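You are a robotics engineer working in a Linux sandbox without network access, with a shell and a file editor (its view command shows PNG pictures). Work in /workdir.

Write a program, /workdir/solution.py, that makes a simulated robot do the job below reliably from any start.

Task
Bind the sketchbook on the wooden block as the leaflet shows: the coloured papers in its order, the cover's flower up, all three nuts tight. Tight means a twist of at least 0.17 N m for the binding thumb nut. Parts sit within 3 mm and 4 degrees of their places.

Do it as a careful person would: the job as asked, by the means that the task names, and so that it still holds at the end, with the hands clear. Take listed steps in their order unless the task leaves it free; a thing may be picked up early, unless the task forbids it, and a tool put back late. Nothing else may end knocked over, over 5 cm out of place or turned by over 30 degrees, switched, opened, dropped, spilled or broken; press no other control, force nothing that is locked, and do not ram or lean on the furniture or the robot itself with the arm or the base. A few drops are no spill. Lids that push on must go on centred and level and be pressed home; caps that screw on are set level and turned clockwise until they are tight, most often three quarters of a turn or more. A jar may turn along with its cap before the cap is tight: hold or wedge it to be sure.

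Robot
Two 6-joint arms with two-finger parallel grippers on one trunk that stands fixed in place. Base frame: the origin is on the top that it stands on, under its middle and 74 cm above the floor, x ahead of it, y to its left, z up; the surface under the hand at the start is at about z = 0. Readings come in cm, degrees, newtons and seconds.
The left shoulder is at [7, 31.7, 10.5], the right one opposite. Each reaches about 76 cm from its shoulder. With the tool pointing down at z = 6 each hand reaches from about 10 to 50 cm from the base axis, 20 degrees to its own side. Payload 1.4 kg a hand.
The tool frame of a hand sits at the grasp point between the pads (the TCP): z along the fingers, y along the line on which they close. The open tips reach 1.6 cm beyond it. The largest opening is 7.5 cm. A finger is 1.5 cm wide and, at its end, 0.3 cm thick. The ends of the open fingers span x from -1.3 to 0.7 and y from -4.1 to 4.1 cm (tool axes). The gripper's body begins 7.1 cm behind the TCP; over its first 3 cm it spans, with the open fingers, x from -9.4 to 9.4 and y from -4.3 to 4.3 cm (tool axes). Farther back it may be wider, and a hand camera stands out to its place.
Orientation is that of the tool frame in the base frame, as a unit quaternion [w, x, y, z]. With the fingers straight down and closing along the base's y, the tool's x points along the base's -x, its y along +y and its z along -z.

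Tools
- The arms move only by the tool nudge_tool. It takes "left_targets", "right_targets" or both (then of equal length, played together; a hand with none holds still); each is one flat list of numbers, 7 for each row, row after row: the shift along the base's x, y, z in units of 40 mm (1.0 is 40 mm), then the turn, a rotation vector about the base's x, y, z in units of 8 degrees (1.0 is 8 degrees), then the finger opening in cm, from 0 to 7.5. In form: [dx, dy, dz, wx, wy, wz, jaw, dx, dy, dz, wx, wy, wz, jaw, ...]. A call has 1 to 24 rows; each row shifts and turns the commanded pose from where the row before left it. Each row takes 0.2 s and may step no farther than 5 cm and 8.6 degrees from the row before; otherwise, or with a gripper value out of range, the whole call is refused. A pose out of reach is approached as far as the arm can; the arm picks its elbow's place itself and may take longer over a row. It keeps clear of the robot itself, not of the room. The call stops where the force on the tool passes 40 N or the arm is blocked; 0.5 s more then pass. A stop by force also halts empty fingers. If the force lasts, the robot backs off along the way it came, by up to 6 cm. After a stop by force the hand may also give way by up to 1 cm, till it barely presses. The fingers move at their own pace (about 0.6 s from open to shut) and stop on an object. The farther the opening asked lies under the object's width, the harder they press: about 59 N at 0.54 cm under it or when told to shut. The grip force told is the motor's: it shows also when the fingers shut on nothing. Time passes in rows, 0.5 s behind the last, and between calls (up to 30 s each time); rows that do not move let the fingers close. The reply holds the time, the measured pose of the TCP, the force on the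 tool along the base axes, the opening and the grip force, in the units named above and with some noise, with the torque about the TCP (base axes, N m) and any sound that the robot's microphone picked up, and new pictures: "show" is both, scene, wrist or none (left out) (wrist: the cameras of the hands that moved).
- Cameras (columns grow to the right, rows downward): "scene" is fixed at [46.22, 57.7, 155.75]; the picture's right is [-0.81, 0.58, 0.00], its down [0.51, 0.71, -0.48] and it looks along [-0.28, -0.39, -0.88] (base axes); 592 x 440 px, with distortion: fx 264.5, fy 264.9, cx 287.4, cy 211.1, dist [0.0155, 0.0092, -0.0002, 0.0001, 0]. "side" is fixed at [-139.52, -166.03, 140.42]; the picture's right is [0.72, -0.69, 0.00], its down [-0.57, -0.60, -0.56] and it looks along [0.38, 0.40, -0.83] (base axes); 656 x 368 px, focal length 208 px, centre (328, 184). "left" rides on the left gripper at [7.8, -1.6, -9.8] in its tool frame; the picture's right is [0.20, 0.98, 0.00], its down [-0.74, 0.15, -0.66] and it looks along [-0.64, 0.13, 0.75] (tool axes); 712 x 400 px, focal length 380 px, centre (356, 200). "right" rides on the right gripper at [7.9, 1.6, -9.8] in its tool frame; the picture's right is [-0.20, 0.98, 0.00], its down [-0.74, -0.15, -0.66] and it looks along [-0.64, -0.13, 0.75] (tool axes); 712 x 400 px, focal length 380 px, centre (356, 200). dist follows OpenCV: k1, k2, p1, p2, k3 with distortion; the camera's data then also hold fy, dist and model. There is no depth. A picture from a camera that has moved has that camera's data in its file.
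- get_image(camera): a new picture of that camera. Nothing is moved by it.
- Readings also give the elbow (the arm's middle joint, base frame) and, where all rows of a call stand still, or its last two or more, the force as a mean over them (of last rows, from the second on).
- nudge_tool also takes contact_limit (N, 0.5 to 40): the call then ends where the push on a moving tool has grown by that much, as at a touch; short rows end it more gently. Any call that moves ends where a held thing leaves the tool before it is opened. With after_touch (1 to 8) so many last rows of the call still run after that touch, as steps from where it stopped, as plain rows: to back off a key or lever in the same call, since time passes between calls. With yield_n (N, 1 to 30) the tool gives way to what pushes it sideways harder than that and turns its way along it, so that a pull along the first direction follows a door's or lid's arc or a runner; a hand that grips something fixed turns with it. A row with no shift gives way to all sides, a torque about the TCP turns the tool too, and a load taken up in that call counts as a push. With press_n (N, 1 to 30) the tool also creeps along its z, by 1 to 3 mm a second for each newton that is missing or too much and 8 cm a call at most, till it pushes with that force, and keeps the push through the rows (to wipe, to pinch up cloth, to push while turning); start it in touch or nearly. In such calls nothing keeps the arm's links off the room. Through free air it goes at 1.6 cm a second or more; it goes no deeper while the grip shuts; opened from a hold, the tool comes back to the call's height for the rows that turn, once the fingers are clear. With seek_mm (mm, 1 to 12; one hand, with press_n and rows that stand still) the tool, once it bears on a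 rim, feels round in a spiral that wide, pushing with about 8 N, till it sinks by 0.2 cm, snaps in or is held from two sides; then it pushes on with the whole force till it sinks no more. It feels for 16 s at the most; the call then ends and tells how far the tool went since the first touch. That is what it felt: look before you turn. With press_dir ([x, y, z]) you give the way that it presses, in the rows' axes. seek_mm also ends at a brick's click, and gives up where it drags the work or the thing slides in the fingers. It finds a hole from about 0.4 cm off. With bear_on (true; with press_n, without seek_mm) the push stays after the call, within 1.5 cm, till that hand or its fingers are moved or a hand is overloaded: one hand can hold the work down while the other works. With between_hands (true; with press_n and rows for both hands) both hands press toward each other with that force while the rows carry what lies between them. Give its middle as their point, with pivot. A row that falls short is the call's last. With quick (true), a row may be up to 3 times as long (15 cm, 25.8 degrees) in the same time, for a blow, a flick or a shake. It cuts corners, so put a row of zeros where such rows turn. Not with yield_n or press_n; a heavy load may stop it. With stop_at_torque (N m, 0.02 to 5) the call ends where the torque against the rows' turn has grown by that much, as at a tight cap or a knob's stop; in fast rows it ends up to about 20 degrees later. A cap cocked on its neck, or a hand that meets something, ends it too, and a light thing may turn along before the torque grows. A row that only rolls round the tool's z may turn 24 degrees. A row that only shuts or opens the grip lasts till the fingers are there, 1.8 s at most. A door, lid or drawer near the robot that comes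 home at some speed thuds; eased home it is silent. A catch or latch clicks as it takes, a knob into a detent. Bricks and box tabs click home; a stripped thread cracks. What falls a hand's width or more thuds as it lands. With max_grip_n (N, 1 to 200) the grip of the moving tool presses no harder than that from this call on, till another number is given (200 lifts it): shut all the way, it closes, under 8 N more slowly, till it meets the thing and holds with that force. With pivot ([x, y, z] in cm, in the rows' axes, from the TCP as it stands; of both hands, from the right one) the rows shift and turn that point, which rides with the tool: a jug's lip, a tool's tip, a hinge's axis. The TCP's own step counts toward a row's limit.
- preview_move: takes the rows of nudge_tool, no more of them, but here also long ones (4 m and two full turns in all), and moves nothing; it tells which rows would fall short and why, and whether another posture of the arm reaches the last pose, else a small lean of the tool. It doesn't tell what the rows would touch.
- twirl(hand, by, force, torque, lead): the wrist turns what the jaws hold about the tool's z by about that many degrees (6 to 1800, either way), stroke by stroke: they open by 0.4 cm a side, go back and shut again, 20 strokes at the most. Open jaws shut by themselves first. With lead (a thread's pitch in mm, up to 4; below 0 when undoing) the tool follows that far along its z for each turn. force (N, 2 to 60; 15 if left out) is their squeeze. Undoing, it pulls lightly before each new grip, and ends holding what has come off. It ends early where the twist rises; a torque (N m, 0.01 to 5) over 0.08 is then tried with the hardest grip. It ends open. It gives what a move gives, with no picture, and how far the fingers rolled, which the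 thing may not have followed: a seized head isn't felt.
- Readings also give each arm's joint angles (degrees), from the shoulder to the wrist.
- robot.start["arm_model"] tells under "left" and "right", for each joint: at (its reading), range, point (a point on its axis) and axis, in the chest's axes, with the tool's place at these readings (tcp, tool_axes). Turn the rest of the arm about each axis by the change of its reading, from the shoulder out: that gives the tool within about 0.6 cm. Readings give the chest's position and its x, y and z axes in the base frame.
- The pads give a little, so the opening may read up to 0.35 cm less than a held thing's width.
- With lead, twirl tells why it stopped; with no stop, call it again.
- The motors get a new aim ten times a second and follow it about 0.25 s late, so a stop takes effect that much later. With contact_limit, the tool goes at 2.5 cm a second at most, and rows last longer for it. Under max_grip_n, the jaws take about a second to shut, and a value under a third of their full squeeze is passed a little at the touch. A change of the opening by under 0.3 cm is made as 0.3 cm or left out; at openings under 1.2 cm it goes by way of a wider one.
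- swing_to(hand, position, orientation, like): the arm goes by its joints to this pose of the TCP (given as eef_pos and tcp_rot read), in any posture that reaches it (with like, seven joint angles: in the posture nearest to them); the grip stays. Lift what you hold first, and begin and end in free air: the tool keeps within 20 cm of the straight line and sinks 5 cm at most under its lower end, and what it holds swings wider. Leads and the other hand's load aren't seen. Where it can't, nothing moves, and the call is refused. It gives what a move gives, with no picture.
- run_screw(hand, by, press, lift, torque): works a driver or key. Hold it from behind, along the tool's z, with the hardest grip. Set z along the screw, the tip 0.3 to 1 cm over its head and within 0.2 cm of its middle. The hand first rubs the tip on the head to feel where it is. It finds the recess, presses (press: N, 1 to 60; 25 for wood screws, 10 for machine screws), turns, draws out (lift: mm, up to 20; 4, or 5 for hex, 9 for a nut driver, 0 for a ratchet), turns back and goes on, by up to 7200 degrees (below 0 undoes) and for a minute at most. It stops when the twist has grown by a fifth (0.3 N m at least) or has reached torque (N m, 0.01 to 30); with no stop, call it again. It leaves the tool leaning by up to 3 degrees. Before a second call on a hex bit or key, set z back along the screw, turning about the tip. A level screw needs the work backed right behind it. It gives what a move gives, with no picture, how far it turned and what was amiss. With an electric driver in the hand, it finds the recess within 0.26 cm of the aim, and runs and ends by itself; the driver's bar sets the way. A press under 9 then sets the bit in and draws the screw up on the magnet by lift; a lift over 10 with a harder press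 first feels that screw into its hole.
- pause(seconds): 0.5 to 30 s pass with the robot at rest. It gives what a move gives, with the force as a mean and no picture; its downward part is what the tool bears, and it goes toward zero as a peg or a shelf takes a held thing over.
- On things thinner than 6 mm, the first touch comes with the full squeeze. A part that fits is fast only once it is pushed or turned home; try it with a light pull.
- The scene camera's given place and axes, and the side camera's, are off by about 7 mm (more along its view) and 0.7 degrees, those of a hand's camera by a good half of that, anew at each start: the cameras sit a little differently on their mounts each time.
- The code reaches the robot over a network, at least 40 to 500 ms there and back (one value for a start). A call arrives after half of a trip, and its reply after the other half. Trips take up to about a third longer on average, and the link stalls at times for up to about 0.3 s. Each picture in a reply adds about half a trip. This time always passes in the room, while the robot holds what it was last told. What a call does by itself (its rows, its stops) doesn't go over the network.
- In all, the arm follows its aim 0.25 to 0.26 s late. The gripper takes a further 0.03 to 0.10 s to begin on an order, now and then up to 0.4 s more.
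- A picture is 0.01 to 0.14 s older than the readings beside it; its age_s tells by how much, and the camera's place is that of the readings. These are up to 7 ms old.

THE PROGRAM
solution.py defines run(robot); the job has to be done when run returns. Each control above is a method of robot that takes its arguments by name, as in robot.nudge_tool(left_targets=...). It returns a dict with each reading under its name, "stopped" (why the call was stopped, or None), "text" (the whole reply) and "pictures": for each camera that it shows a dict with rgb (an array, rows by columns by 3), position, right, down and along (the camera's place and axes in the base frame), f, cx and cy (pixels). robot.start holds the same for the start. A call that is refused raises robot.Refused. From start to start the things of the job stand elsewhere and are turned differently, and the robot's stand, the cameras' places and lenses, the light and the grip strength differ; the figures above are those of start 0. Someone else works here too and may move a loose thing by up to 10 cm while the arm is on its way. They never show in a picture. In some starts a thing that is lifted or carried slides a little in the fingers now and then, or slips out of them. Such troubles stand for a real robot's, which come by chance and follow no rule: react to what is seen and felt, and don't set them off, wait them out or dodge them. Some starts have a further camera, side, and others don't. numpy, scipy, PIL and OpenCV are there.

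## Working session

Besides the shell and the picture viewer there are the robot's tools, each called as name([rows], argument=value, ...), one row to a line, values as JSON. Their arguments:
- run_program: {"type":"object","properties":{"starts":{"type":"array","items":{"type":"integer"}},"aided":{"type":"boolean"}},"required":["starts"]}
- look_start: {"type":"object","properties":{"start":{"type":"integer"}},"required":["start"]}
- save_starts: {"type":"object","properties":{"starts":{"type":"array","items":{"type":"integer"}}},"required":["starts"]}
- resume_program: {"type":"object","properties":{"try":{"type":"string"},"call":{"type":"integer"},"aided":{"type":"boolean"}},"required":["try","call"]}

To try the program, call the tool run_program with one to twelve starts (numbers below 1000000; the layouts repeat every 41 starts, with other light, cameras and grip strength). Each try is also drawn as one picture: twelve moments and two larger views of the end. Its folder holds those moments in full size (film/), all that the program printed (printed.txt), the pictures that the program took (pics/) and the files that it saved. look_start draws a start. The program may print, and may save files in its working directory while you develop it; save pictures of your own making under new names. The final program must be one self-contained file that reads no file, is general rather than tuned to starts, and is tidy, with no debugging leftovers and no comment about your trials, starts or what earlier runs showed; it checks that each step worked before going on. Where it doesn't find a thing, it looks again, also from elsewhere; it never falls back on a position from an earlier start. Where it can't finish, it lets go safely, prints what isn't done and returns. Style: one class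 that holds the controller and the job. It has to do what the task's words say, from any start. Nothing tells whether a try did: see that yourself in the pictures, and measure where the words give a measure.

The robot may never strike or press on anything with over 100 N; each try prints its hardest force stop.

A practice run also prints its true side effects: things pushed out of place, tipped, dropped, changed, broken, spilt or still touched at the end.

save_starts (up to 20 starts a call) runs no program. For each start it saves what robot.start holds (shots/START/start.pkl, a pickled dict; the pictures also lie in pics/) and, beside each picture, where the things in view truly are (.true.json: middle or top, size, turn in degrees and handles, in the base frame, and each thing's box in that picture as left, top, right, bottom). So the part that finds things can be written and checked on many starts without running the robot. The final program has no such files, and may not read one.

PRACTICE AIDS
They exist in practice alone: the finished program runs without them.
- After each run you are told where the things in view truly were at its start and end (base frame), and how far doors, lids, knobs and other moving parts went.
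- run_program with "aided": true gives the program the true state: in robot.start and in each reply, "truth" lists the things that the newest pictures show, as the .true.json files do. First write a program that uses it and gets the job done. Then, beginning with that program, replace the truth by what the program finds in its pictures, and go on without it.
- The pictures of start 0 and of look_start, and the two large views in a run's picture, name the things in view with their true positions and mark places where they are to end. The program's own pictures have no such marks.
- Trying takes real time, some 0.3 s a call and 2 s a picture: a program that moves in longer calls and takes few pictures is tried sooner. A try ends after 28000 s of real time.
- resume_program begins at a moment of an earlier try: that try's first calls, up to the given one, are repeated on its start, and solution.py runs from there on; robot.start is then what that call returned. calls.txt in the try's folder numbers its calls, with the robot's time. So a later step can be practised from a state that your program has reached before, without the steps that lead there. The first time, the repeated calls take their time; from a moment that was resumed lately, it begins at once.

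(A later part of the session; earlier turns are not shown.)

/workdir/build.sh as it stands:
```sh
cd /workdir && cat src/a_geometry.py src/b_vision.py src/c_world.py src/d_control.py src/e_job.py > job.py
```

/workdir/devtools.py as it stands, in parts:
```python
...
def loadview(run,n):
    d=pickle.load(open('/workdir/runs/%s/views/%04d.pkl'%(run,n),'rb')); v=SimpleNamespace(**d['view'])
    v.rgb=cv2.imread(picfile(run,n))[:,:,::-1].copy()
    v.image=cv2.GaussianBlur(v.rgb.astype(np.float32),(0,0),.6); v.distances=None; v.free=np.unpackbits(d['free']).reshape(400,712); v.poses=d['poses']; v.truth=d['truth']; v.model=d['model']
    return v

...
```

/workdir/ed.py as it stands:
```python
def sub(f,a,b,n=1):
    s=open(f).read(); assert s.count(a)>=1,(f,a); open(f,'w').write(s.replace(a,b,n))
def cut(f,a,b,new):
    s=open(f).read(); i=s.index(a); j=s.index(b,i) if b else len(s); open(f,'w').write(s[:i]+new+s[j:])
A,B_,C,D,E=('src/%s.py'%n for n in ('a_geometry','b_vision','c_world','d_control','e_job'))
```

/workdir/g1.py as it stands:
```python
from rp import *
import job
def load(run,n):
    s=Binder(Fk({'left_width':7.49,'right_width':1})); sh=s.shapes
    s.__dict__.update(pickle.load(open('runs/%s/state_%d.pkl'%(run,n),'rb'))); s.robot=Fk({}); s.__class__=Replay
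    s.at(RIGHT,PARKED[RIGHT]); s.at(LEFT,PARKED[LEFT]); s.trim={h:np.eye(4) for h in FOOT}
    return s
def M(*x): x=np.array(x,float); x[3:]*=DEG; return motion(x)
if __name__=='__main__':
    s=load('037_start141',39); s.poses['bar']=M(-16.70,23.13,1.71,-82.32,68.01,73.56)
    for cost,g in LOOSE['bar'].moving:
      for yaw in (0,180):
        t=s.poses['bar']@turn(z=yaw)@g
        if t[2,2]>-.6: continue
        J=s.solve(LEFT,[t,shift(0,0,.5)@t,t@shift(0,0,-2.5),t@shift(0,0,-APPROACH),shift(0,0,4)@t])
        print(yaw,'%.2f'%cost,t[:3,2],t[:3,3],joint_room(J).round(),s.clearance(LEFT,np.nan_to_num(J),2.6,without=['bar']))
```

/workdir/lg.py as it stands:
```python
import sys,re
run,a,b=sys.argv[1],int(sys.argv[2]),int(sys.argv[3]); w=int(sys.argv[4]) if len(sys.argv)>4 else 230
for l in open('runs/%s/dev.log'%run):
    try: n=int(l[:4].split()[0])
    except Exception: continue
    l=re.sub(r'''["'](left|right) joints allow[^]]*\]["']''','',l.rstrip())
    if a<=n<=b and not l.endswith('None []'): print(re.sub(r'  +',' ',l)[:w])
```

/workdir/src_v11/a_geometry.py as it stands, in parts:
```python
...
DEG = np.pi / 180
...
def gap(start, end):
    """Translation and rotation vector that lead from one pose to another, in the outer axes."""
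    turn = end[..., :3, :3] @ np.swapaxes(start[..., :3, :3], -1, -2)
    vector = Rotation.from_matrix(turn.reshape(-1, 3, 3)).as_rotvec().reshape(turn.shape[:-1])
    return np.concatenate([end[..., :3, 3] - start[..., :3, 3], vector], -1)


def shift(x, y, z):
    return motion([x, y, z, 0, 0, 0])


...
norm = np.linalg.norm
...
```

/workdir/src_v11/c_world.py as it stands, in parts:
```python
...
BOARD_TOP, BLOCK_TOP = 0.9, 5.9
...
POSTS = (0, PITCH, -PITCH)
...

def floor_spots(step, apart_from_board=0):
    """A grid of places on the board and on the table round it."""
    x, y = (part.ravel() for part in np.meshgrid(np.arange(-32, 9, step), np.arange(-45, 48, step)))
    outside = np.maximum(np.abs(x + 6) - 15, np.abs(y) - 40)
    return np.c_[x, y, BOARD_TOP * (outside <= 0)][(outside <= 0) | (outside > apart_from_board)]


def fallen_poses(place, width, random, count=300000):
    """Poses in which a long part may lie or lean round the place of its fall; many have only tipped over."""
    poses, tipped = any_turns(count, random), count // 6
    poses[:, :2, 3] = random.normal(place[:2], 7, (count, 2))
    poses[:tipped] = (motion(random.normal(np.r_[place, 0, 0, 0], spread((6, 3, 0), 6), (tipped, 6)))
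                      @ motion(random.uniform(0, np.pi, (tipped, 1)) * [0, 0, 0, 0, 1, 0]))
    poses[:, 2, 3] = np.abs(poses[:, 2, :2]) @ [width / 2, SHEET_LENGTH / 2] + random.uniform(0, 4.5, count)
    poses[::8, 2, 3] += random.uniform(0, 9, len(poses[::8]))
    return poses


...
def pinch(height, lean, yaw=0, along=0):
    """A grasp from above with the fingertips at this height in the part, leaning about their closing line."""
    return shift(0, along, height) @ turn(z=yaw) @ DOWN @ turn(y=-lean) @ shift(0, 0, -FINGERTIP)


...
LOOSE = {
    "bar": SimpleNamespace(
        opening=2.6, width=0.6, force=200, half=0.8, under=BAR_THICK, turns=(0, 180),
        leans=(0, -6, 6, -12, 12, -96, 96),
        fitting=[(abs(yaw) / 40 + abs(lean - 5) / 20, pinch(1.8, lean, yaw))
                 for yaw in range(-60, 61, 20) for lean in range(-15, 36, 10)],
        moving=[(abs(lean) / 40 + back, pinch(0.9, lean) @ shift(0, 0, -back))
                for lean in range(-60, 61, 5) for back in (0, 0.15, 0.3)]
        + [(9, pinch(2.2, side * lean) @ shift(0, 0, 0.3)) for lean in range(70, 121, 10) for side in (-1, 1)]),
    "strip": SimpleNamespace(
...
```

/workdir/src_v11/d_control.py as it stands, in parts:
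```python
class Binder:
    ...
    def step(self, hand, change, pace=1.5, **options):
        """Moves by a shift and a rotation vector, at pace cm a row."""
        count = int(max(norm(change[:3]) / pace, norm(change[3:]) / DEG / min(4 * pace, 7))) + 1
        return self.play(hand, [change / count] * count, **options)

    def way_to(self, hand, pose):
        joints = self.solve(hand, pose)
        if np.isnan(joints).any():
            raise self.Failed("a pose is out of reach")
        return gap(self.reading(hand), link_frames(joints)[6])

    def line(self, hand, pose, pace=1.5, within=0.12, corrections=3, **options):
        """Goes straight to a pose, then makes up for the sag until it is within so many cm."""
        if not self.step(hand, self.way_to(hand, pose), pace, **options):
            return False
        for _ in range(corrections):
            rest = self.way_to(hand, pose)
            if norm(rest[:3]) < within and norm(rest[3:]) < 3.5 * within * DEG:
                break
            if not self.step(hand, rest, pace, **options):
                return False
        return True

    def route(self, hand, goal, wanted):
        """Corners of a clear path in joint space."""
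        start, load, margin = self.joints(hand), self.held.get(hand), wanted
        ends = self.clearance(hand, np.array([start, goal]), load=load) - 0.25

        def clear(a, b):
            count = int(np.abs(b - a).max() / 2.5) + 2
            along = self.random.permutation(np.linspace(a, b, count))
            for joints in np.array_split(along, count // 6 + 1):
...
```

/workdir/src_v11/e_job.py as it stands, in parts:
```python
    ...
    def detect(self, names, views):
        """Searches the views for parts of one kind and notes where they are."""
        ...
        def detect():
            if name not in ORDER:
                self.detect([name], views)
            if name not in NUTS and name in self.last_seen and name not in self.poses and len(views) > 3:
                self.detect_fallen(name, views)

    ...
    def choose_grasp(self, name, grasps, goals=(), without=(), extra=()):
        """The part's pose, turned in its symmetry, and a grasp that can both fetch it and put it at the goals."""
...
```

```bash
cd /workdir && python3 lg.py 038_start133 334 352 175 | grep -v "route\|locate"; for r in 038_start143 038_start145 038_start152 039_start144; do echo "== $r"; grep "TROUBLE\|DROPPED\|detect\|SHOVE\|GAVE" runs/$r/dev.log | grep -v "detect [0-9]* [0-9]*s \[('nut ., '\[[^|]*| 0.00 0.00" | sed 's/  */ /g; s/0\.00 0\.00 0\.00/0/; s/\.\([0-9]\)[0-9]/.\1/g; s/DROPPED/DR/; s/detect/d/' | cut -c1-135 | grep -v " DR " | tail -n +2; done
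```

```text
334 detect 2 2s [('nut 3', '[-15.96 19.18 1.47 | 0.00 0.00 0.00]')] truth [-15.9 19.2 1.5] y-25 t0 [-17.2 11.8 1.5] y127 t0 [-17.1 0.1 1.5] y15 t0
335 jaws left 4.0 F[-0. -1. -2.] T[ 0.02 -0.02 0. ] w4.00 g 0.0
338 sight nut 3 0.97 70 at [-15.88 19.15 1.40 | 0.09 0.04 -50.00] d [0.08 -0.03 -0.07 | 0.09 0.00 -0.00] truth [-15.9 19.2 1.5] y-25 t0 [-17.2 11.8 1.5] y127 t0 [-17.1 0.1 1.5
338 sight nut 3 0.56 59 at [-15.84 19.11 1.60 | -163.06 76.03 -0.09] d [0.12 -0.07 0.13 | 0.06 -0.09 0.00] truth [-15.9 19.2 1.5] y-25 t0 [-17.2 11.8 1.5] y127 t0 [-17.1 0.1 1
339 line left [-16.5 19.88 4.84] err [0.10 0.03 0.07 | 0.30 0.23 -0.37] F[-1. 0. 1.] T[-0.03 0.01 0.01] w4.00 room 12
340 sight nut 3 0.92 66 at [-15.90 19.18 1.45 | 0.11 0.06 -50.00] d [0.02 -0.00 0.00 | 0.03 0.01 0.00] truth [-15.9 19.2 1.5] y-25 t0 [-17.2 11.8 1.5] y127 t0 [-17.1 0.1 1.5] 
340 sight nut 3 0.53 56 at [-15.86 19.15 1.69 | -163.04 76.03 -0.04] d [0.05 -0.03 0.24 | -0.01 -0.07 -0.00] truth [-15.9 19.2 1.5] y-25 t0 [-17.2 11.8 1.5] y127 t0 [-17.1 0.1
341 !! nudge_tool stopped in row 3 (left hand): the force on the tool changed by as much as was asked; the commanded pose now lies on the row's line, as far along as the tool 
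341 line left [-16.14 19.47 2.71] err [-0.32 0.30 1.47 | 0.36 0.43 -0.08] F[-1. -2. 1.] T[ 0.05 -0.01 0.01] w4.00 room 12
342 jaws left 0 F[ 0. -0. -0.] T[-0.02 -0.01 -0.01] w0.07 g 0.1
343 jaws left 4.0 F[ 1. -1. 0.] T[ 0.03 -0.02 0. ] w3.96 g 0.1
344 step left [-0.45 0.54 2.92 | 0.00 0.00 0.00] went [-0.43 0.54 2.76 | -0.19 -0.06 0.10] F[ 0. 0. -1.] T[ 0.04 -0.01 0.03] w3.96
345 jaws left 7.5 F[-0. -0. -0.] T[-0.03 0. 0.01] w7.45 g 0.0
350 detect 2 2s [('nut 3', '[-15.98 19.16 1.56 | 0.00 0.00 0.00]')] truth [-15.9 19.2 1.5] y-25 t0 [-17.2 11.8 1.5] y127 t0 [-17.1 0.1 1.5] y15 t0
351 jaws left 4.0 F[ 0. -0. 0.] T[ 0.01 -0.03 -0.01] w3.96 g 0.0
== 038_start143
 25 d 12 10s [('nut 1', '[-24.6 -5.0 0.5 | 0]'), ('nut 2', '[-21.9 21.1 0.8 | 38.2 -0.6 -175.8]'), ('nut 3', '[7.8 6.2 1.5 | 0.0 0.0 0.
 59 d 2 3s [('bar', '[-11.6 16.3 1.3 | 0.9 0.4 21.4]')] truth [-11.7 16.3 3.5] y-69 t0
 77 d 2 3s [('bar', '[-12.2 11.5 1.3 | -0.4 -0.0 9.8]')] truth [-12.2 11.5 3.5] y-80 t0
120 TROUBLE the nut 1 slipped out of the left hand
127 d 2 2s [('nut 1', None)] truth [7.9 6.2 1.5] y6 t0
131 d 4 4s [('nut 1', None)] truth [-22. 21.2 0.8] y-91 t22 [-14.2 -0.8 1.5] y157 t0
135 d 6 6s [('nut 1', '[-14.2 -0.7 1.5 | 0]')] truth [-22. 21.2 0.8] y-91 t22 [7.9 6.2 1.5] y6 t0
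156 d 2 2s [('nut 1', '[-10.6 -1.9 1.4 | 0]')] truth [-10.6 -2. 1.5] y-111 t0 [7.9 6.2 1.5] y6 t0
177 d 2 3s [('nut 1', '[-7.7 -2.8 1.6 | 0]')] truth [-7.7 -2.9 1.5] y-10 t0 [7.9 6.2 1.5] y6 t0
197 d 2 2s [('nut 1', '[-6.0 -4.7 1.4 | 0]')] truth [-6. -4.7 1.5] y16 t0 [7.9 6.2 1.5] y6 t0
229 d 2 2s [('nut 1', '[-18.7 18.1 1.5 | 0]')] truth [-18.7 18.2 1.5] y100 t0 [7.9 6.2 1.5] y6 t0
262 TROUBLE the nut 2 slipped out of the left hand
269 d 2 3s [('nut 2', '[-17.2 21.5 1.5 | 0]')] truth [-17.2 21.6 1.5] y-73 t0 [7.9 6.2 1.5] y6 t0
293 d 2 2s [('nut 2', '[-5.8 9.6 1.4 | 0]')] truth [-5.9 9.6 1.5] y22 t0 [-17. 9. 1.5] y153 t0 [7.9 6.2 1.5] y6 t0
315 d 2 2s [('nut 2', None)] truth [9.9 4.8 0.8] y151 t25 [-17. 9. 1.5] y153 t0 [7.9 6.2 1.5] y6 t0
321 d 4 4s [('nut 2', None)] truth [9.9 4.8 0.8] y151 t25 [-17. 9. 1.5] y153 t0 [7.9 6.2 1.5] y6 t0
326 d 6 5s [('nut 2', None)] truth [9.9 4.8 0.8] y151 t25 [7.9 6.2 1.5] y6 t0
332 d 9 8s [('nut 2', None)] truth [9.9 4.8 0.8] y151 t25 [-17. 9. 1.5] y153 t0 [7.9 6.2 1.5] y6 t0
346 d 15 11s [('nut 2', None)] 
346 TROUBLE the nut 2 was not found
351 d 2 2s [('nut 2', None)] truth [9.9 4.8 0.8] y151 t25 [-17. 9. 1.5] y153 t0 [7.9 6.2 1.5] y6 t0
357 d 4 3s [('nut 2', None)] truth [9.9 4.8 0.8] y151 t25 [-17. 9. 1.5] y153 t0 [7.9 6.2 1.5] y6 t0
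361 d 6 6s [('nut 2', None)] 
368 d 9 8s [('nut 2', None)] 
379 d 14 10s [('nut 2', None)] 
379 TROUBLE the nut 2 was not found
384 d 2 2s [('nut 2', None)] truth [9.9 4.8 0.8] y151 t25 [-17. 9. 1.5] y153 t0 [7.9 6.2 1.5] y6 t0
390 d 4 4s [('nut 2', None)] truth [9.9 4.8 0.8] y151 t25 [-17. 9. 1.5] y153 t0 [7.9 6.2 1.5] y6 t0
== 038_start145
 25 d 12 10s [('nut 1', '[-13.0 -3.5 1.5 | 0]'), ('nut 2', '[-25.1 0.9 0.5 | 0.0 0.0 0.0]'), ('nut 3', None)] truth [-25.1 0.9 0.6] y10
 61 d 2 2s [('bar', '[-7.6 13.6 1.2 | -0.0 0.1 72.2]')] truth [-7.7 13.6 3.5] y162 t0
 83 d 2 5s [('bar', None)] truth [5.5 2.7 4.6] y-179 t119
 88 d 4 9s [('bar', None)] truth [5.5 2.7 4.6] y-179 t119
 88 d bar 4 6s [6.1 4.5 5.7 | 82.7 114.0 -79.2] truth [5.5 2.7 4.6] y-179 t119
 88 TROUBLE there is no way to grasp the bar
 93 d 2 4s [('bar', None)] truth [5.5 2.7 4.6] y-179 t119
 97 d 4 8s [('bar', None)] truth [5.5 2.7 4.6] y-179 t119
 97 d bar 4 4s [6.1 4.5 5.7 | 83.1 114.6 -79.1] truth [5.5 2.7 4.6] y-179 t119
 97 TROUBLE there is no way to grasp the bar
102 d 2 4s [('bar', None)] truth [5.5 2.7 4.6] y-179 t119
107 d 4 9s [('bar', None)] truth [5.5 2.7 4.6] y-179 t119
107 d bar 4 4s [6.1 4.5 5.7 | 97.5 -70.8 21.6] truth [5.5 2.7 4.6] y-179 t119
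107 TROUBLE there is no way to grasp the bar
107 GAVE UP bar troubles
127 d 2 2s [('nut 1', None)] truth [-25.1 0.9 0.6] y103 t0 [-4.3 -4.7 7. ] y-96 t90
133 d 4 5s [('nut 1', None)] truth [-25.1 0.9 0.6] y103 t0 [-4.3 -4.7 7. ] y-96 t90
137 d 6 6s [('nut 1', None)] truth [-25.1 0.9 0.6] y103 t0 [-4.3 -4.7 7. ] y-96 t90
143 d 9 8s [('nut 1', None)] truth [ 6. 35.4 1.5] y4 t0 [-25.1 0.9 0.6] y103 t0 [-4.3 -4.7 7. ] y-96 t90
155 d 14 11s [('nut 1', None)] truth [-25.1 0.9 0.6] y103 t0 [-4.3 -4.7 7. ] y-96 t90
155 TROUBLE the nut 1 was not found
160 d 2 2s [('nut 1', '[6.3 5.2 1.9 | -61.5 65.6 71.4]')] truth [-25.1 0.9 0.6] y103 t0 [-4.3 -4.7 7. ] y-96 t90
160 SHOVE nut 1
160 SHOVED False 0s
160 TROUBLE there is no way to grasp the nut 1
165 d 2 2s [('nut 1', None)] truth [-25.1 0.9 0.6] y103 t0 [-4.3 -4.7 7. ] y-96 t90
169 d 4 3s [('nut 1', None)] truth [-25.1 0.9 0.6] y103 t0 [-4.3 -4.7 7. ] y-96 t90
173 d 6 5s [('nut 1', None)] truth [-25.1 0.9 0.6] y103 t0 [-4.3 -4.7 7. ] y-96 t90
181 d 9 7s [('nut 1', None)] truth [ 6. 35.4 1.5] y4 t0 [-25.1 0.9 0.6] y103 t0 [-4.3 -4.7 7. ] y-96 t90
192 d 14 9s [('nut 1', None)] truth [-25.1 0.9 0.6] y103 t0 [-4.3 -4.7 7. ] y-96 t90
192 TROUBLE the nut 1 was not found
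192 GAVE UP nut 1 troubles
198 TROUBLE the left arm fell short
239 d 2 2s [('nut 2', None)] truth [-9.5 5.4 2. ] y40 t90 [-4.3 -4.7 7. ] y-96 t90
245 d 4 4s [('nut 2', '[-9.5 5.4 2.0 | 38.6 84.9 -38.0]')] truth [ 6. 35.4 1.5] y4 t0 [-9.5 5.4 2. ] y40 t90 [-4.3 -4.7 7. ] y-96 t90
287 d 2 2s [('nut 2', '[-9.9 10.8 1.5 | 0]')] truth [-9.8 10.9 1.5] y170 t0 [-4.3 -4.7 7. ] y-96 t90
306 d 2 2s [('nut 2', '[-6.8 -4.5 1.5 | 180]')] truth [-6.8 -4.5 1.5] y86 t180 [-4.3 -4.7 7. ] y-96 t90
== 038_start152
 25 d 12 10s [('nut 1', '[-13.3 11.4 1.4 | 0]'), ('nut 2', '[0.3 11.9 1.5 | 0.0 0.0 0.0]'), ('nut 3', '[-27.8 4.6 0.5 | 0.0 0.0 0.0]')]
 60 d 2 2s [('bar', '[5.3 14.3 1.2 | -0.3 -0.3 58.2]')] truth [ 5.3 14.3 3.5] y148 t0
 79 d 2 6s [('bar', '[5.0 11.0 1.6 | -33.1 90.2 30.5]')] truth [ 6.7 12.4 1.5] y130 t96
194 d 2 3s [('nut 1', None)] truth [0.9 1.2 7. ] y172 t90 [ 0.4 11.9 1.5] y142 t0
200 d 4 4s [('nut 1', None)] truth [0.9 1.2 7. ] y172 t90 [ 0.4 11.9 1.5] y142 t0
204 d 6 7s [('nut 1', None)] truth [0.9 1.2 7. ] y172 t90 [ 0.4 11.9 1.5] y142 t0
211 d 9 9s [('nut 1', None)] truth [0.9 1.2 7. ] y172 t90 [-27.8 4.6 0.6] y-52 t0 [ 0.4 11.9 1.5] y142 t0
219 d 13 11s [('nut 1', None)] truth [0.9 1.2 7. ] y172 t90
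219 TROUBLE the nut 1 was not found
224 d 2 3s [('nut 1', '[3.0 9.6 2.1 | -66.6 68.4 69.1]')] truth [0.9 1.2 7. ] y172 t90 [-27.8 4.6 0.6] y-52 t0 [ 0.4 11.9 1.5] y142 t0
224 SHOVE nut 1
224 SHOVED False 1s
224 TROUBLE there is no way to grasp the nut 1
230 d 2 2s [('nut 1', None)] truth [0.9 1.2 7. ] y172 t90 [ 0.4 11.9 1.5] y142 t0
235 d 4 4s [('nut 1', None)] truth [0.9 1.2 7. ] y172 t90 [ 0.4 11.9 1.5] y142 t0
239 d 6 5s [('nut 1', None)] truth [0.9 1.2 7. ] y172 t90 [-27.8 4.6 0.6] y-52 t0 [ 0.4 11.9 1.5] y142 t0
246 d 9 7s [('nut 1', None)] truth [0.9 1.2 7. ] y172 t90 [ 0.4 11.9 1.5] y142 t0
257 d 14 12s [('nut 1', None)] truth [0.9 1.2 7. ] y172 t90
257 TROUBLE the nut 1 was not found
257 GAVE UP nut 1 troubles
295 d 2 3s [('nut 2', '[-10.6 8.8 1.4 | 0]')] truth [0.9 1.2 7. ] y172 t90 [-10.6 8.9 1.5] y-137 t0
313 d 2 3s [('nut 2', '[-5.9 3.0 1.4 | 0]')] truth [0.9 1.2 7. ] y172 t90 [-6. 3.1 1.5] y-15 t0
351 d 2 2s [('nut 2', '[-14.8 8.6 1.6 | 0]')] truth [0.9 1.2 7. ] y172 t90 [-14.9 8.6 1.5] y169 t0
== 039_start144
730 d 2 0s [('strip', '[-15.5 -27.0 2.1 | -0.0 3.1 -0.0]')] truth [-15.5 -27. 2.2] y-90 t0
751 d 2 1s [('strip', '[-2.6 -14.1 1.1 | -2.5 3.7 65.1]')] truth [ -2.7 -14.1 1.2] y-25 t0
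773 d 2 1s [('strip', '[-4.8 -12.3 2.5 | 5.7 -3.4 62.6]')] truth [ -4.9 -12.3 2.6] y-27 t6
796 d 2 1s [('strip', '[-1.6 -14.4 2.3 | 4.7 -5.4 101.4]')] truth [ -1.7 -14.4 2.4] y12 t6
815 d 2 1s [('strip', '[2.1 -16.2 2.2 | 4.8 -6.2 117.0]')] truth [ 2.1 -16.2 2.2] y27 t6
873 d 2 2s [('nut 1', '[-15.8 -8.3 1.4 | 0]')] truth [-13.5 8.6 1.5] y-99 t0 [-25.7 -0.5 0.6] y-152 t0 [-15.7 -8.3 1.5] y141 t0
894 d 2 2s [('nut 1', '[-12.2 -7.3 1.4 | 0]')] truth [-13.5 8.6 1.5] y-99 t0 [-25.7 -0.5 0.6] y-152 t0 [-12.2 -7.2 1.5] y-133 t0
913 d 2 2s [('nut 1', '[0.4 -16.5 1.5 | 180]')] truth [-13.5 8.6 1.5] y-99 t0 [-25.7 -0.5 0.6] y-152 t0 [ -0.1 -16.2 2.5] y82 t174
930 d 2 2s [('nut 1', '[-1.6 -16.4 1.5 | 0]')] truth [ -1.8 -16.4 2.5] y86 t174
952 d 2 2s [('nut 1', '[-1.9 -16.5 1.4 | 180]')] truth [-13.5 8.6 1.5] y-99 t0 [ -2. -16.5 2.5] y86 t174
965 d 2 2s [('nut 1', '[-1.7 -16.6 1.5 | 180]')] truth [ -2. -16.5 2.5] y86 t174
974 d 2 2s [('nut 1', '[-1.6 -16.3 1.5 | 180]')] truth [ -2. -16.5 2.5] y86 t174
1007 TROUBLE the nut 1 could not be picked up
1010 TROUBLE the left arm was stopped: stopped in row 8 (left hand): the force on the tool passed its limit at 47 N (the readings are f
1012 TROUBLE the left arm was stopped: stopped in row 4 (left hand): the force on the tool passed its limit at 51 N (the readings are f
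1012 GAVE UP nut 1 troubles
1054 d 2 2s [('nut 2', '[-14.0 -9.0 1.4 | 0]')] truth [-13.5 8.6 1.5] y-99 t0 [-14. -9. 1.5] y37 t0
1072 d 2 2s [('nut 2', None)] truth [-14.2 -10.7 1.5] y81 t0
1078 d 4 3s [('nut 2', '[-14.1 -10.8 1.4 | 0]')] truth [-13.5 8.6 1.5] y-99 t0 [-14.2 -10.7 1.5] y81 t0 [-17. 24.3 2. ] y-109 t90
1097 d 2 2s [('nut 2', None)] truth [-13.5 8.6 1.5] y-99 t0
1102 d 4 3s [('nut 2', None)] truth [-13.5 8.6 1.5] y-99 t0
1106 d 6 4s [('nut 2', None)] truth [-13.5 8.6 1.5] y-99 t0 [-17. 24.3 2. ] y-109 t90
1112 d 9 6s [('nut 2', None)] 
```

```bash
cd /workdir && python3 lg.py 039_start144 1003 1013 170 | grep -v "locate" | cut -c1-170; grep "DROPPED nut 2" runs/039_start144/dev.log;  python3 lg.py 039_start144 1112 1200 170 | grep "detect\|TROUB"; python3 - <<'EOF'
import pickle,glob
seen={}
for f in sorted(glob.glob('/workdir/runs/039_start144/views/1*.pkl')):
    n=int(f[-8:-4])
    if n>1090:
        for t in pickle.load(open(f,'rb'))['truth'] or []:
            if 'nut' in t['name']: seen.setdefault((round(t['centre'][0]-41),round(t['centre'][1]-34),t['centre'][2],round(t['tilt'])),[]).append(n)
print(seen)
EOF
```

```text
1003 line left [-18.12 24.44 3.42] err [0.01 0.09 0.04 | 0.07 -0.17 0.21] F[ 0. -1. -1.] T[ 0.03 -0.03 -0.02] w2.29 room 39
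1004 step left [0.00 0.00 -0.55 | 0.00 0.00 0.00] went [0.02 -0.01 -0.37 | -0.00 0.00 -0.00] F[-0. 0. 0.] T[-0.05 -0.02 -0.04] w2.29
1005 jaws left 4.0 F[0. 0. 1.] T[-0.03 -0.03 0.01] w3.98 g 0.2
1006 step left [-2.32 0.64 3.19 | 0.00 0.00 0.00] went [-2.21 0.75 2.93 | 0.08 -0.27 0.43] F[-1. 2. -1.] T[ 0. -0.06 -0.02] w3.98
1007 sight nut 1 0.82 76 at [-17.03 24.35 2.09 | 117.65 -19.59 116.51] d [-0.03 0.35 -0.01 | 0.19 0.52 1.10] truth [-13.5 8.6 1.5] y-99 t0 [-17. 24.3 2. ] y-109 t90
1007 sight nut 1 0.65 59 at [-16.86 24.30 2.10 | -12.47 -90.53 -12.16] d [0.14 0.30 -0.00 | -0.39 -1.09 4.35] truth [-13.5 8.6 1.5] y-99 t0 [-17. 24.3 2. ] y-109 t90
1007 TROUBLE the nut 1 could not be picked up
1008 jaws left 4.0 F[-0. 1. -0.] T[ 0.01 0. -0.01] w3.98 g 0.0
1008 route left 1 vias to [36. 19. 98. 65. 25. 52.] 0.1s
1010 !! nudge_tool stopped in row 8 (left hand): the force on the tool passed its limit at 47 N (the readings are from after the stop); the commanded pose is now the meas
1010 TROUBLE the left arm was stopped: stopped in row 8 (left hand): the force on the tool passed its limit at 47 N (the readings are from after the stop); the commanded 
1011 jaws left 4.0 F[-1. -0. 3.] T[-0.17 -0.17 0.02] w4.03 g 0.1
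1011 route left 0 vias to [39. 28. 85. 77. 20. 55.] 0.0s
1012 !! nudge_tool stopped in row 4 (left hand): the force on the tool passed its limit at 51 N (the readings are from after the stop); the commanded pose is now the meas
1012 TROUBLE the left arm was stopped: stopped in row 4 (left hand): the force on the tool passed its limit at 51 N (the readings are from after the stop); the commanded 
1012 GAVE UP nut 1 troubles
1012 MEETS [ 32. -32. 139. 72. 2. -29.]
1012 MEETS [ 41. -25. 137. 73. -1. -30.]
1013 jaws left 4.0 F[-2. 0. 3.] T[-0.19 -0.26 0.09] w4.03 g 0.0
1013 route left 0 vias to [ 40. -15. 133. 73. -2. -20.] 0.0s
1048 DROPPED nut 2 at [-12.48  -7.5   12.84]
1066 DROPPED nut 2 at [-13.2 -10.3  10.1]
1092 DROPPED nut 2 at [-2.44 -6.37 25.71]
1112 detect 9 6s [('nut 2', None)]
{(-14, 9, 1.5, 0): [1095, 1097, 1099, 1102, 1104, 1106], (6, -20, 1.8, 32): [1099, 1104, 1108, 1110], (-17, 24, 2.0, 90): [1106]}
```

```bash
cd /workdir && cat > e4.py <<'EOF'
from ed import *
cut(D,'    def line(self','    def route(self','''    def line(self, hand, pose, pace=1.5, within=0.12, corrections=3, **options):
        """Goes straight to a pose, then makes up for the sag until it is within so many cm.

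        The joints' friction can feel like a touch, so only a second stop counts as one."""
        moves = stops = 0
        while moves <= corrections and stops < 2:
            rest = self.way_to(hand, pose)
            if moves and norm(rest[:3]) < within and norm(rest[3:]) < 3.5 * within * DEG:
                break
            ran = self.step(hand, rest, pace, **options)
            moves, stops = moves + ran, stops + (not ran)
        return stops < 2

''')
cut(C,'def floor_spots(','def fallen_poses(','''def floor_spots(step, apart_from_board=0):
    """A grid of places on the block, on the board and on the table round it."""
    x, y = (part.ravel() for part in np.meshgrid(np.arange(-32, 9, step), np.arange(-45, 48, step)))
    outside = np.maximum(np.abs(x + 6) - 15, np.abs(y) - 40)
    z = np.where((np.abs(x) < 4.5) & (np.abs(y) < 9), BLOCK_TOP, BOARD_TOP * (outside <= 0))
    return np.c_[x, y, z][(outside <= 0) | (outside > apart_from_board)]


''')
sub(C,'''        moving=[(abs(lean) / 40 + back, pinch(0.9, lean) @ shift(0, 0, -back))
                for lean in range(-60, 61, 5) for back in (0, 0.15, 0.3)]
        + [(9, pinch(2.2, side * lean) @ shift(0, 0, 0.3)) for lean in range(70, 121, 10) for side in (-1, 1)]),''',
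'''        moving=[(abs(lean) / 40 + back + abs(y) / 3, pinch(0.9, lean, 0, y) @ shift(0, 0, -back))
                for lean, back, y in product(range(-60, 61, 5), (0, 0.15, 0.3), POSTS)]
        + [(9 + abs(y) / 3, pinch(2.2, side * lean, 0, y) @ shift(0, 0, 0.3))
           for lean, side, y in product(range(70, 141, 10), (-1, 1), POSTS)]),''')
EOF
python3 e4.py; sh build.sh; cat > g4.py <<'EOF'
from g1 import *
for run,P in (('038_start133',(-13.0,16.8,1.7,-19.1,94.6,18.5)),('038_start136',(6.6,8.1,1.7,.6,100.3,1)),('038_start145',(6.1,4.5,5.7,82.7,114,-79.2))):
    s=load(run,39); s.poses['bar']=M(*P); t=time.time(); c=s.choose_grasp('bar',LOOSE['bar'].moving); print(run,c and f6(gap(np.eye(4),c[1])),'%.0fs'%(time.time()-t))
s=load('038_start141',39); s.poses.pop('bar'); s.last_seen['bar']=shift(-4,0,13)
ns=sorted(int(f[:4]) for f in os.listdir('runs/038_start141/views') if 74<int(f[:4])<92); print(ns)
for part in (ns[:2],ns[2:4],ns[2:6]):
    s.detect(['bar'],[loadview('038_start141',n) for n in part]); P=s.poses.pop('bar',None); print(None if P is None else f6(gap(np.eye(4),P)))
EOF
python3 g4.py; cat q12.py | head -20; grep -h "force on the tool changed" runs/030*/dev.log runs/028*/dev.log | wc -l
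```

```text
038_start133 [-1.00 0.00 1.36 | 0.00 50.00 0.00] 0s
038_start136 [-1.00 5.20 1.36 | 0.00 50.00 0.00] 0s
038_start145 None 0s
[76, 79, 83, 86, 89, 91]
[-2.44 4.23 6.38 | 0.47 -0.11 25.41]
None
None
from rp import *
class R(Replay):
    def sight_nut(s,views,name,*a,**k):
        f=super().sight_nut(views,name,*a,**k); s.F.append((f,len(views),max(abs(slant(v,f.pose)-90) for v in views))); return f
for run in sys.argv[1:]:
    s=R(Fk({'left_width':7.49,'right_width':1})); s.run=run; s.F=[]
    s.at(RIGHT,[0,25,73,82,0,0]); s.opening[RIGHT]=7.5
    ns=sorted(int(os.path.basename(p).split('_')[0]) for p in glob.glob('runs/%s/pics/*_left.png'%run))
    V=[s.see(n,quiet=True) for n in [k for k in ns if k][:12]]
    t=time.time(); s.detect(['bar'],V); s.detect(NUTS,V); out=[]; seen=[]
    for f,k,sl in sorted(s.F,key=lambda f:-f[0].share):
        if f.share>.66 and f.matched>20*min(k,3) and all(norm(f.pose[:3,3]-p)>1.5 for p in seen):
            seen.append(f.pose[:3,3]); out.append('%.2f/%d/%dv(%.0f %.0f %.1f t%.0f s%.0f)'%(f.share,f.matched,k,*f.pose[:3,3],np.degrees(np.arccos(f.pose[2,2])),sl))
    print(run[4:],'%.0fs'%(time.time()-t),[int(np.degrees(np.arccos(s.poses[n][2,2]))) for n in NUTS if n in s.poses],' '.join(out[:5]),flush=True)
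0
```

```bash
cd /workdir && python3 - <<'EOF'
from ed import *
sub(C,'''        + [(9 + abs(y) / 3, pinch(2.2, side * lean, 0, y) @ shift(0, 0, 0.3))
           for lean, side, y in product(range(70, 141, 10), (-1, 1), POSTS)]),''','''        + [(9 + abs(y) / 3, pinch(2.2, lean, 0, y) @ shift(0, 0, 0.3))
           for lean, y in product([*range(-100, -60, 10), *range(70, 141, 10)], POSTS)]),''')
sub('q12.py',"print(run[4:],","print(run[4:],s.poses['bar'][:3,3].round(1) if 'bar' in s.poses else None,")
EOF
sh build.sh; (python3 q12.py 035_start141 035_start143 035_start146 035_start150 > q_a.txt & python3 q12.py 035_start144 035_start147 035_start148 035_start152 > q_b.txt; wait); cut -c1-210 q_a.txt q_b.txt; awk 'length>120 {print FILENAME": "FNR}' src/*.py; python3 -m pyflakes job.py 2>&1 | head; head -45 job.py
```

```text
start141 [-16.5  21.2   1.4] 20s [0, 0, 0] 1.00/294/5v(-12 5 1.5 t2 s82) 1.00/277/5v(-18 5 1.5 t2 s85) 0.97/287/5v(-9 0 1.5 t3 s72)
start143 [-15.2  24.1   1.3] 18s [0, 25, 0] 0.99/154/3v(-25 -5 0.6 t1 s61) 0.98/234/4v(-22 21 0.8 t25 s59) 0.97/204/6v(8 6 1.5 t5 s67)
start146 [-18.6  15.4   1.3] 18s [0, 0, 0] 1.00/270/5v(-16 1 1.5 t4 s82) 0.99/104/3v(-10 -36 1.5 t4 s84) 0.99/205/4v(-15 -7 1.5 t4 s64)
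start150 [-19.   33.6   1.4] 18s [0, 0, 0] 0.99/234/4v(-18 1 1.5 t3 s70) 0.98/291/5v(-16 -13 1.5 t3 s70) 0.96/208/4v(-10 -33 1.5 t3 s89)
start144 [-23.9  20.2   0.7] 33s [0, 0, 0] 0.98/205/4v(-13 -2 1.5 t3 s79) 0.97/223/4v(-14 9 1.5 t4 s87) 0.96/109/2v(-26 -1 0.5 t2 s69)
start147 [-13.1  -1.2   1.3] 19s [0, 0, 54] 0.98/275/5v(-4 14 1.5 t1 s83) 0.96/263/5v(-11 6 1.5 t5 s87) 0.85/289/5v(-22 8 1.1 t54 s36)
start148 [-14.9  32.3   1.3] 17s [0, 0, 0] 0.95/288/6v(-10 6 1.5 t3 s88) 0.92/141/3v(-14 1 1.5 t4 s70) 0.91/244/5v(-20 6 1.5 t5 s86)
start152 [-14.2  24.1   1.3] 18s [0, 0, 0] 0.97/168/3v(-28 5 0.5 t2 s74) 0.96/264/5v(-13 11 1.5 t2 s81) 0.93/365/8v(0 12 1.5 t3 s75)
python3.13: No module named pyflakes
"""Binds the sketchbook: post bar, covers and papers, spine strip, three thumb nuts.

Lengths are in cm and angles in degrees unless they belong to a rotation vector.
The work frame lies on the table under the middle of the block, x away from the robot.
"""
import re
from collections import Counter
from contextlib import suppress
from functools import partial
from itertools import compress, product
from types import SimpleNamespace

import cv2
import numpy as np
from scipy.optimize import least_squares, linear_sum_assignment
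from scipy.spatial.distance import cdist
from scipy.spatial.transform import Rotation

LEFT, RIGHT = "left", "right"
OTHER = {LEFT: RIGHT, RIGHT: LEFT}
DEG = np.pi / 180


# Rigid motions, as 4 x 4 matrices or stacks of them.

def motion(x):
    """The pose of a translation and a rotation vector."""
    x = np.asarray(x, float)
    pose = np.zeros(x.shape[:-1] + (4, 4))
    turn = Rotation.from_rotvec(x[..., 3:].reshape(-1, 3)).as_matrix()
    pose[..., :3, :3] = turn.reshape(x.shape[:-1] + (3, 3))
    pose[..., :3, 3] = x[..., :3]
    pose[..., 3, 3] = 1
    return pose


def gap(start, end):
    """Translation and rotation vector that lead from one pose to another, in the outer axes."""
    turn = end[..., :3, :3] @ np.swapaxes(start[..., :3, :3], -1, -2)
    vector = Rotation.from_matrix(turn.reshape(-1, 3, 3)).as_rotvec().reshape(turn.shape[:-1])
    return np.concatenate([end[..., :3, 3] - start[..., :3, 3], vector], -1)


def shift(x, y, z):
    return motion([x, y, z, 0, 0, 0])
```

```bash
cd /workdir && cp -r src src_v12 && sh build.sh && cp job.py solution.py && python3 -c "import ast;ast.parse(open('solution.py').read());print('ok')" && wc -l solution.py && awk 'length>120' solution.py | wc -l && grep -n "open(\|imwrite\|pickle\|truth" solution.py | head
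```

```text
ok
2043 solution.py
0
```

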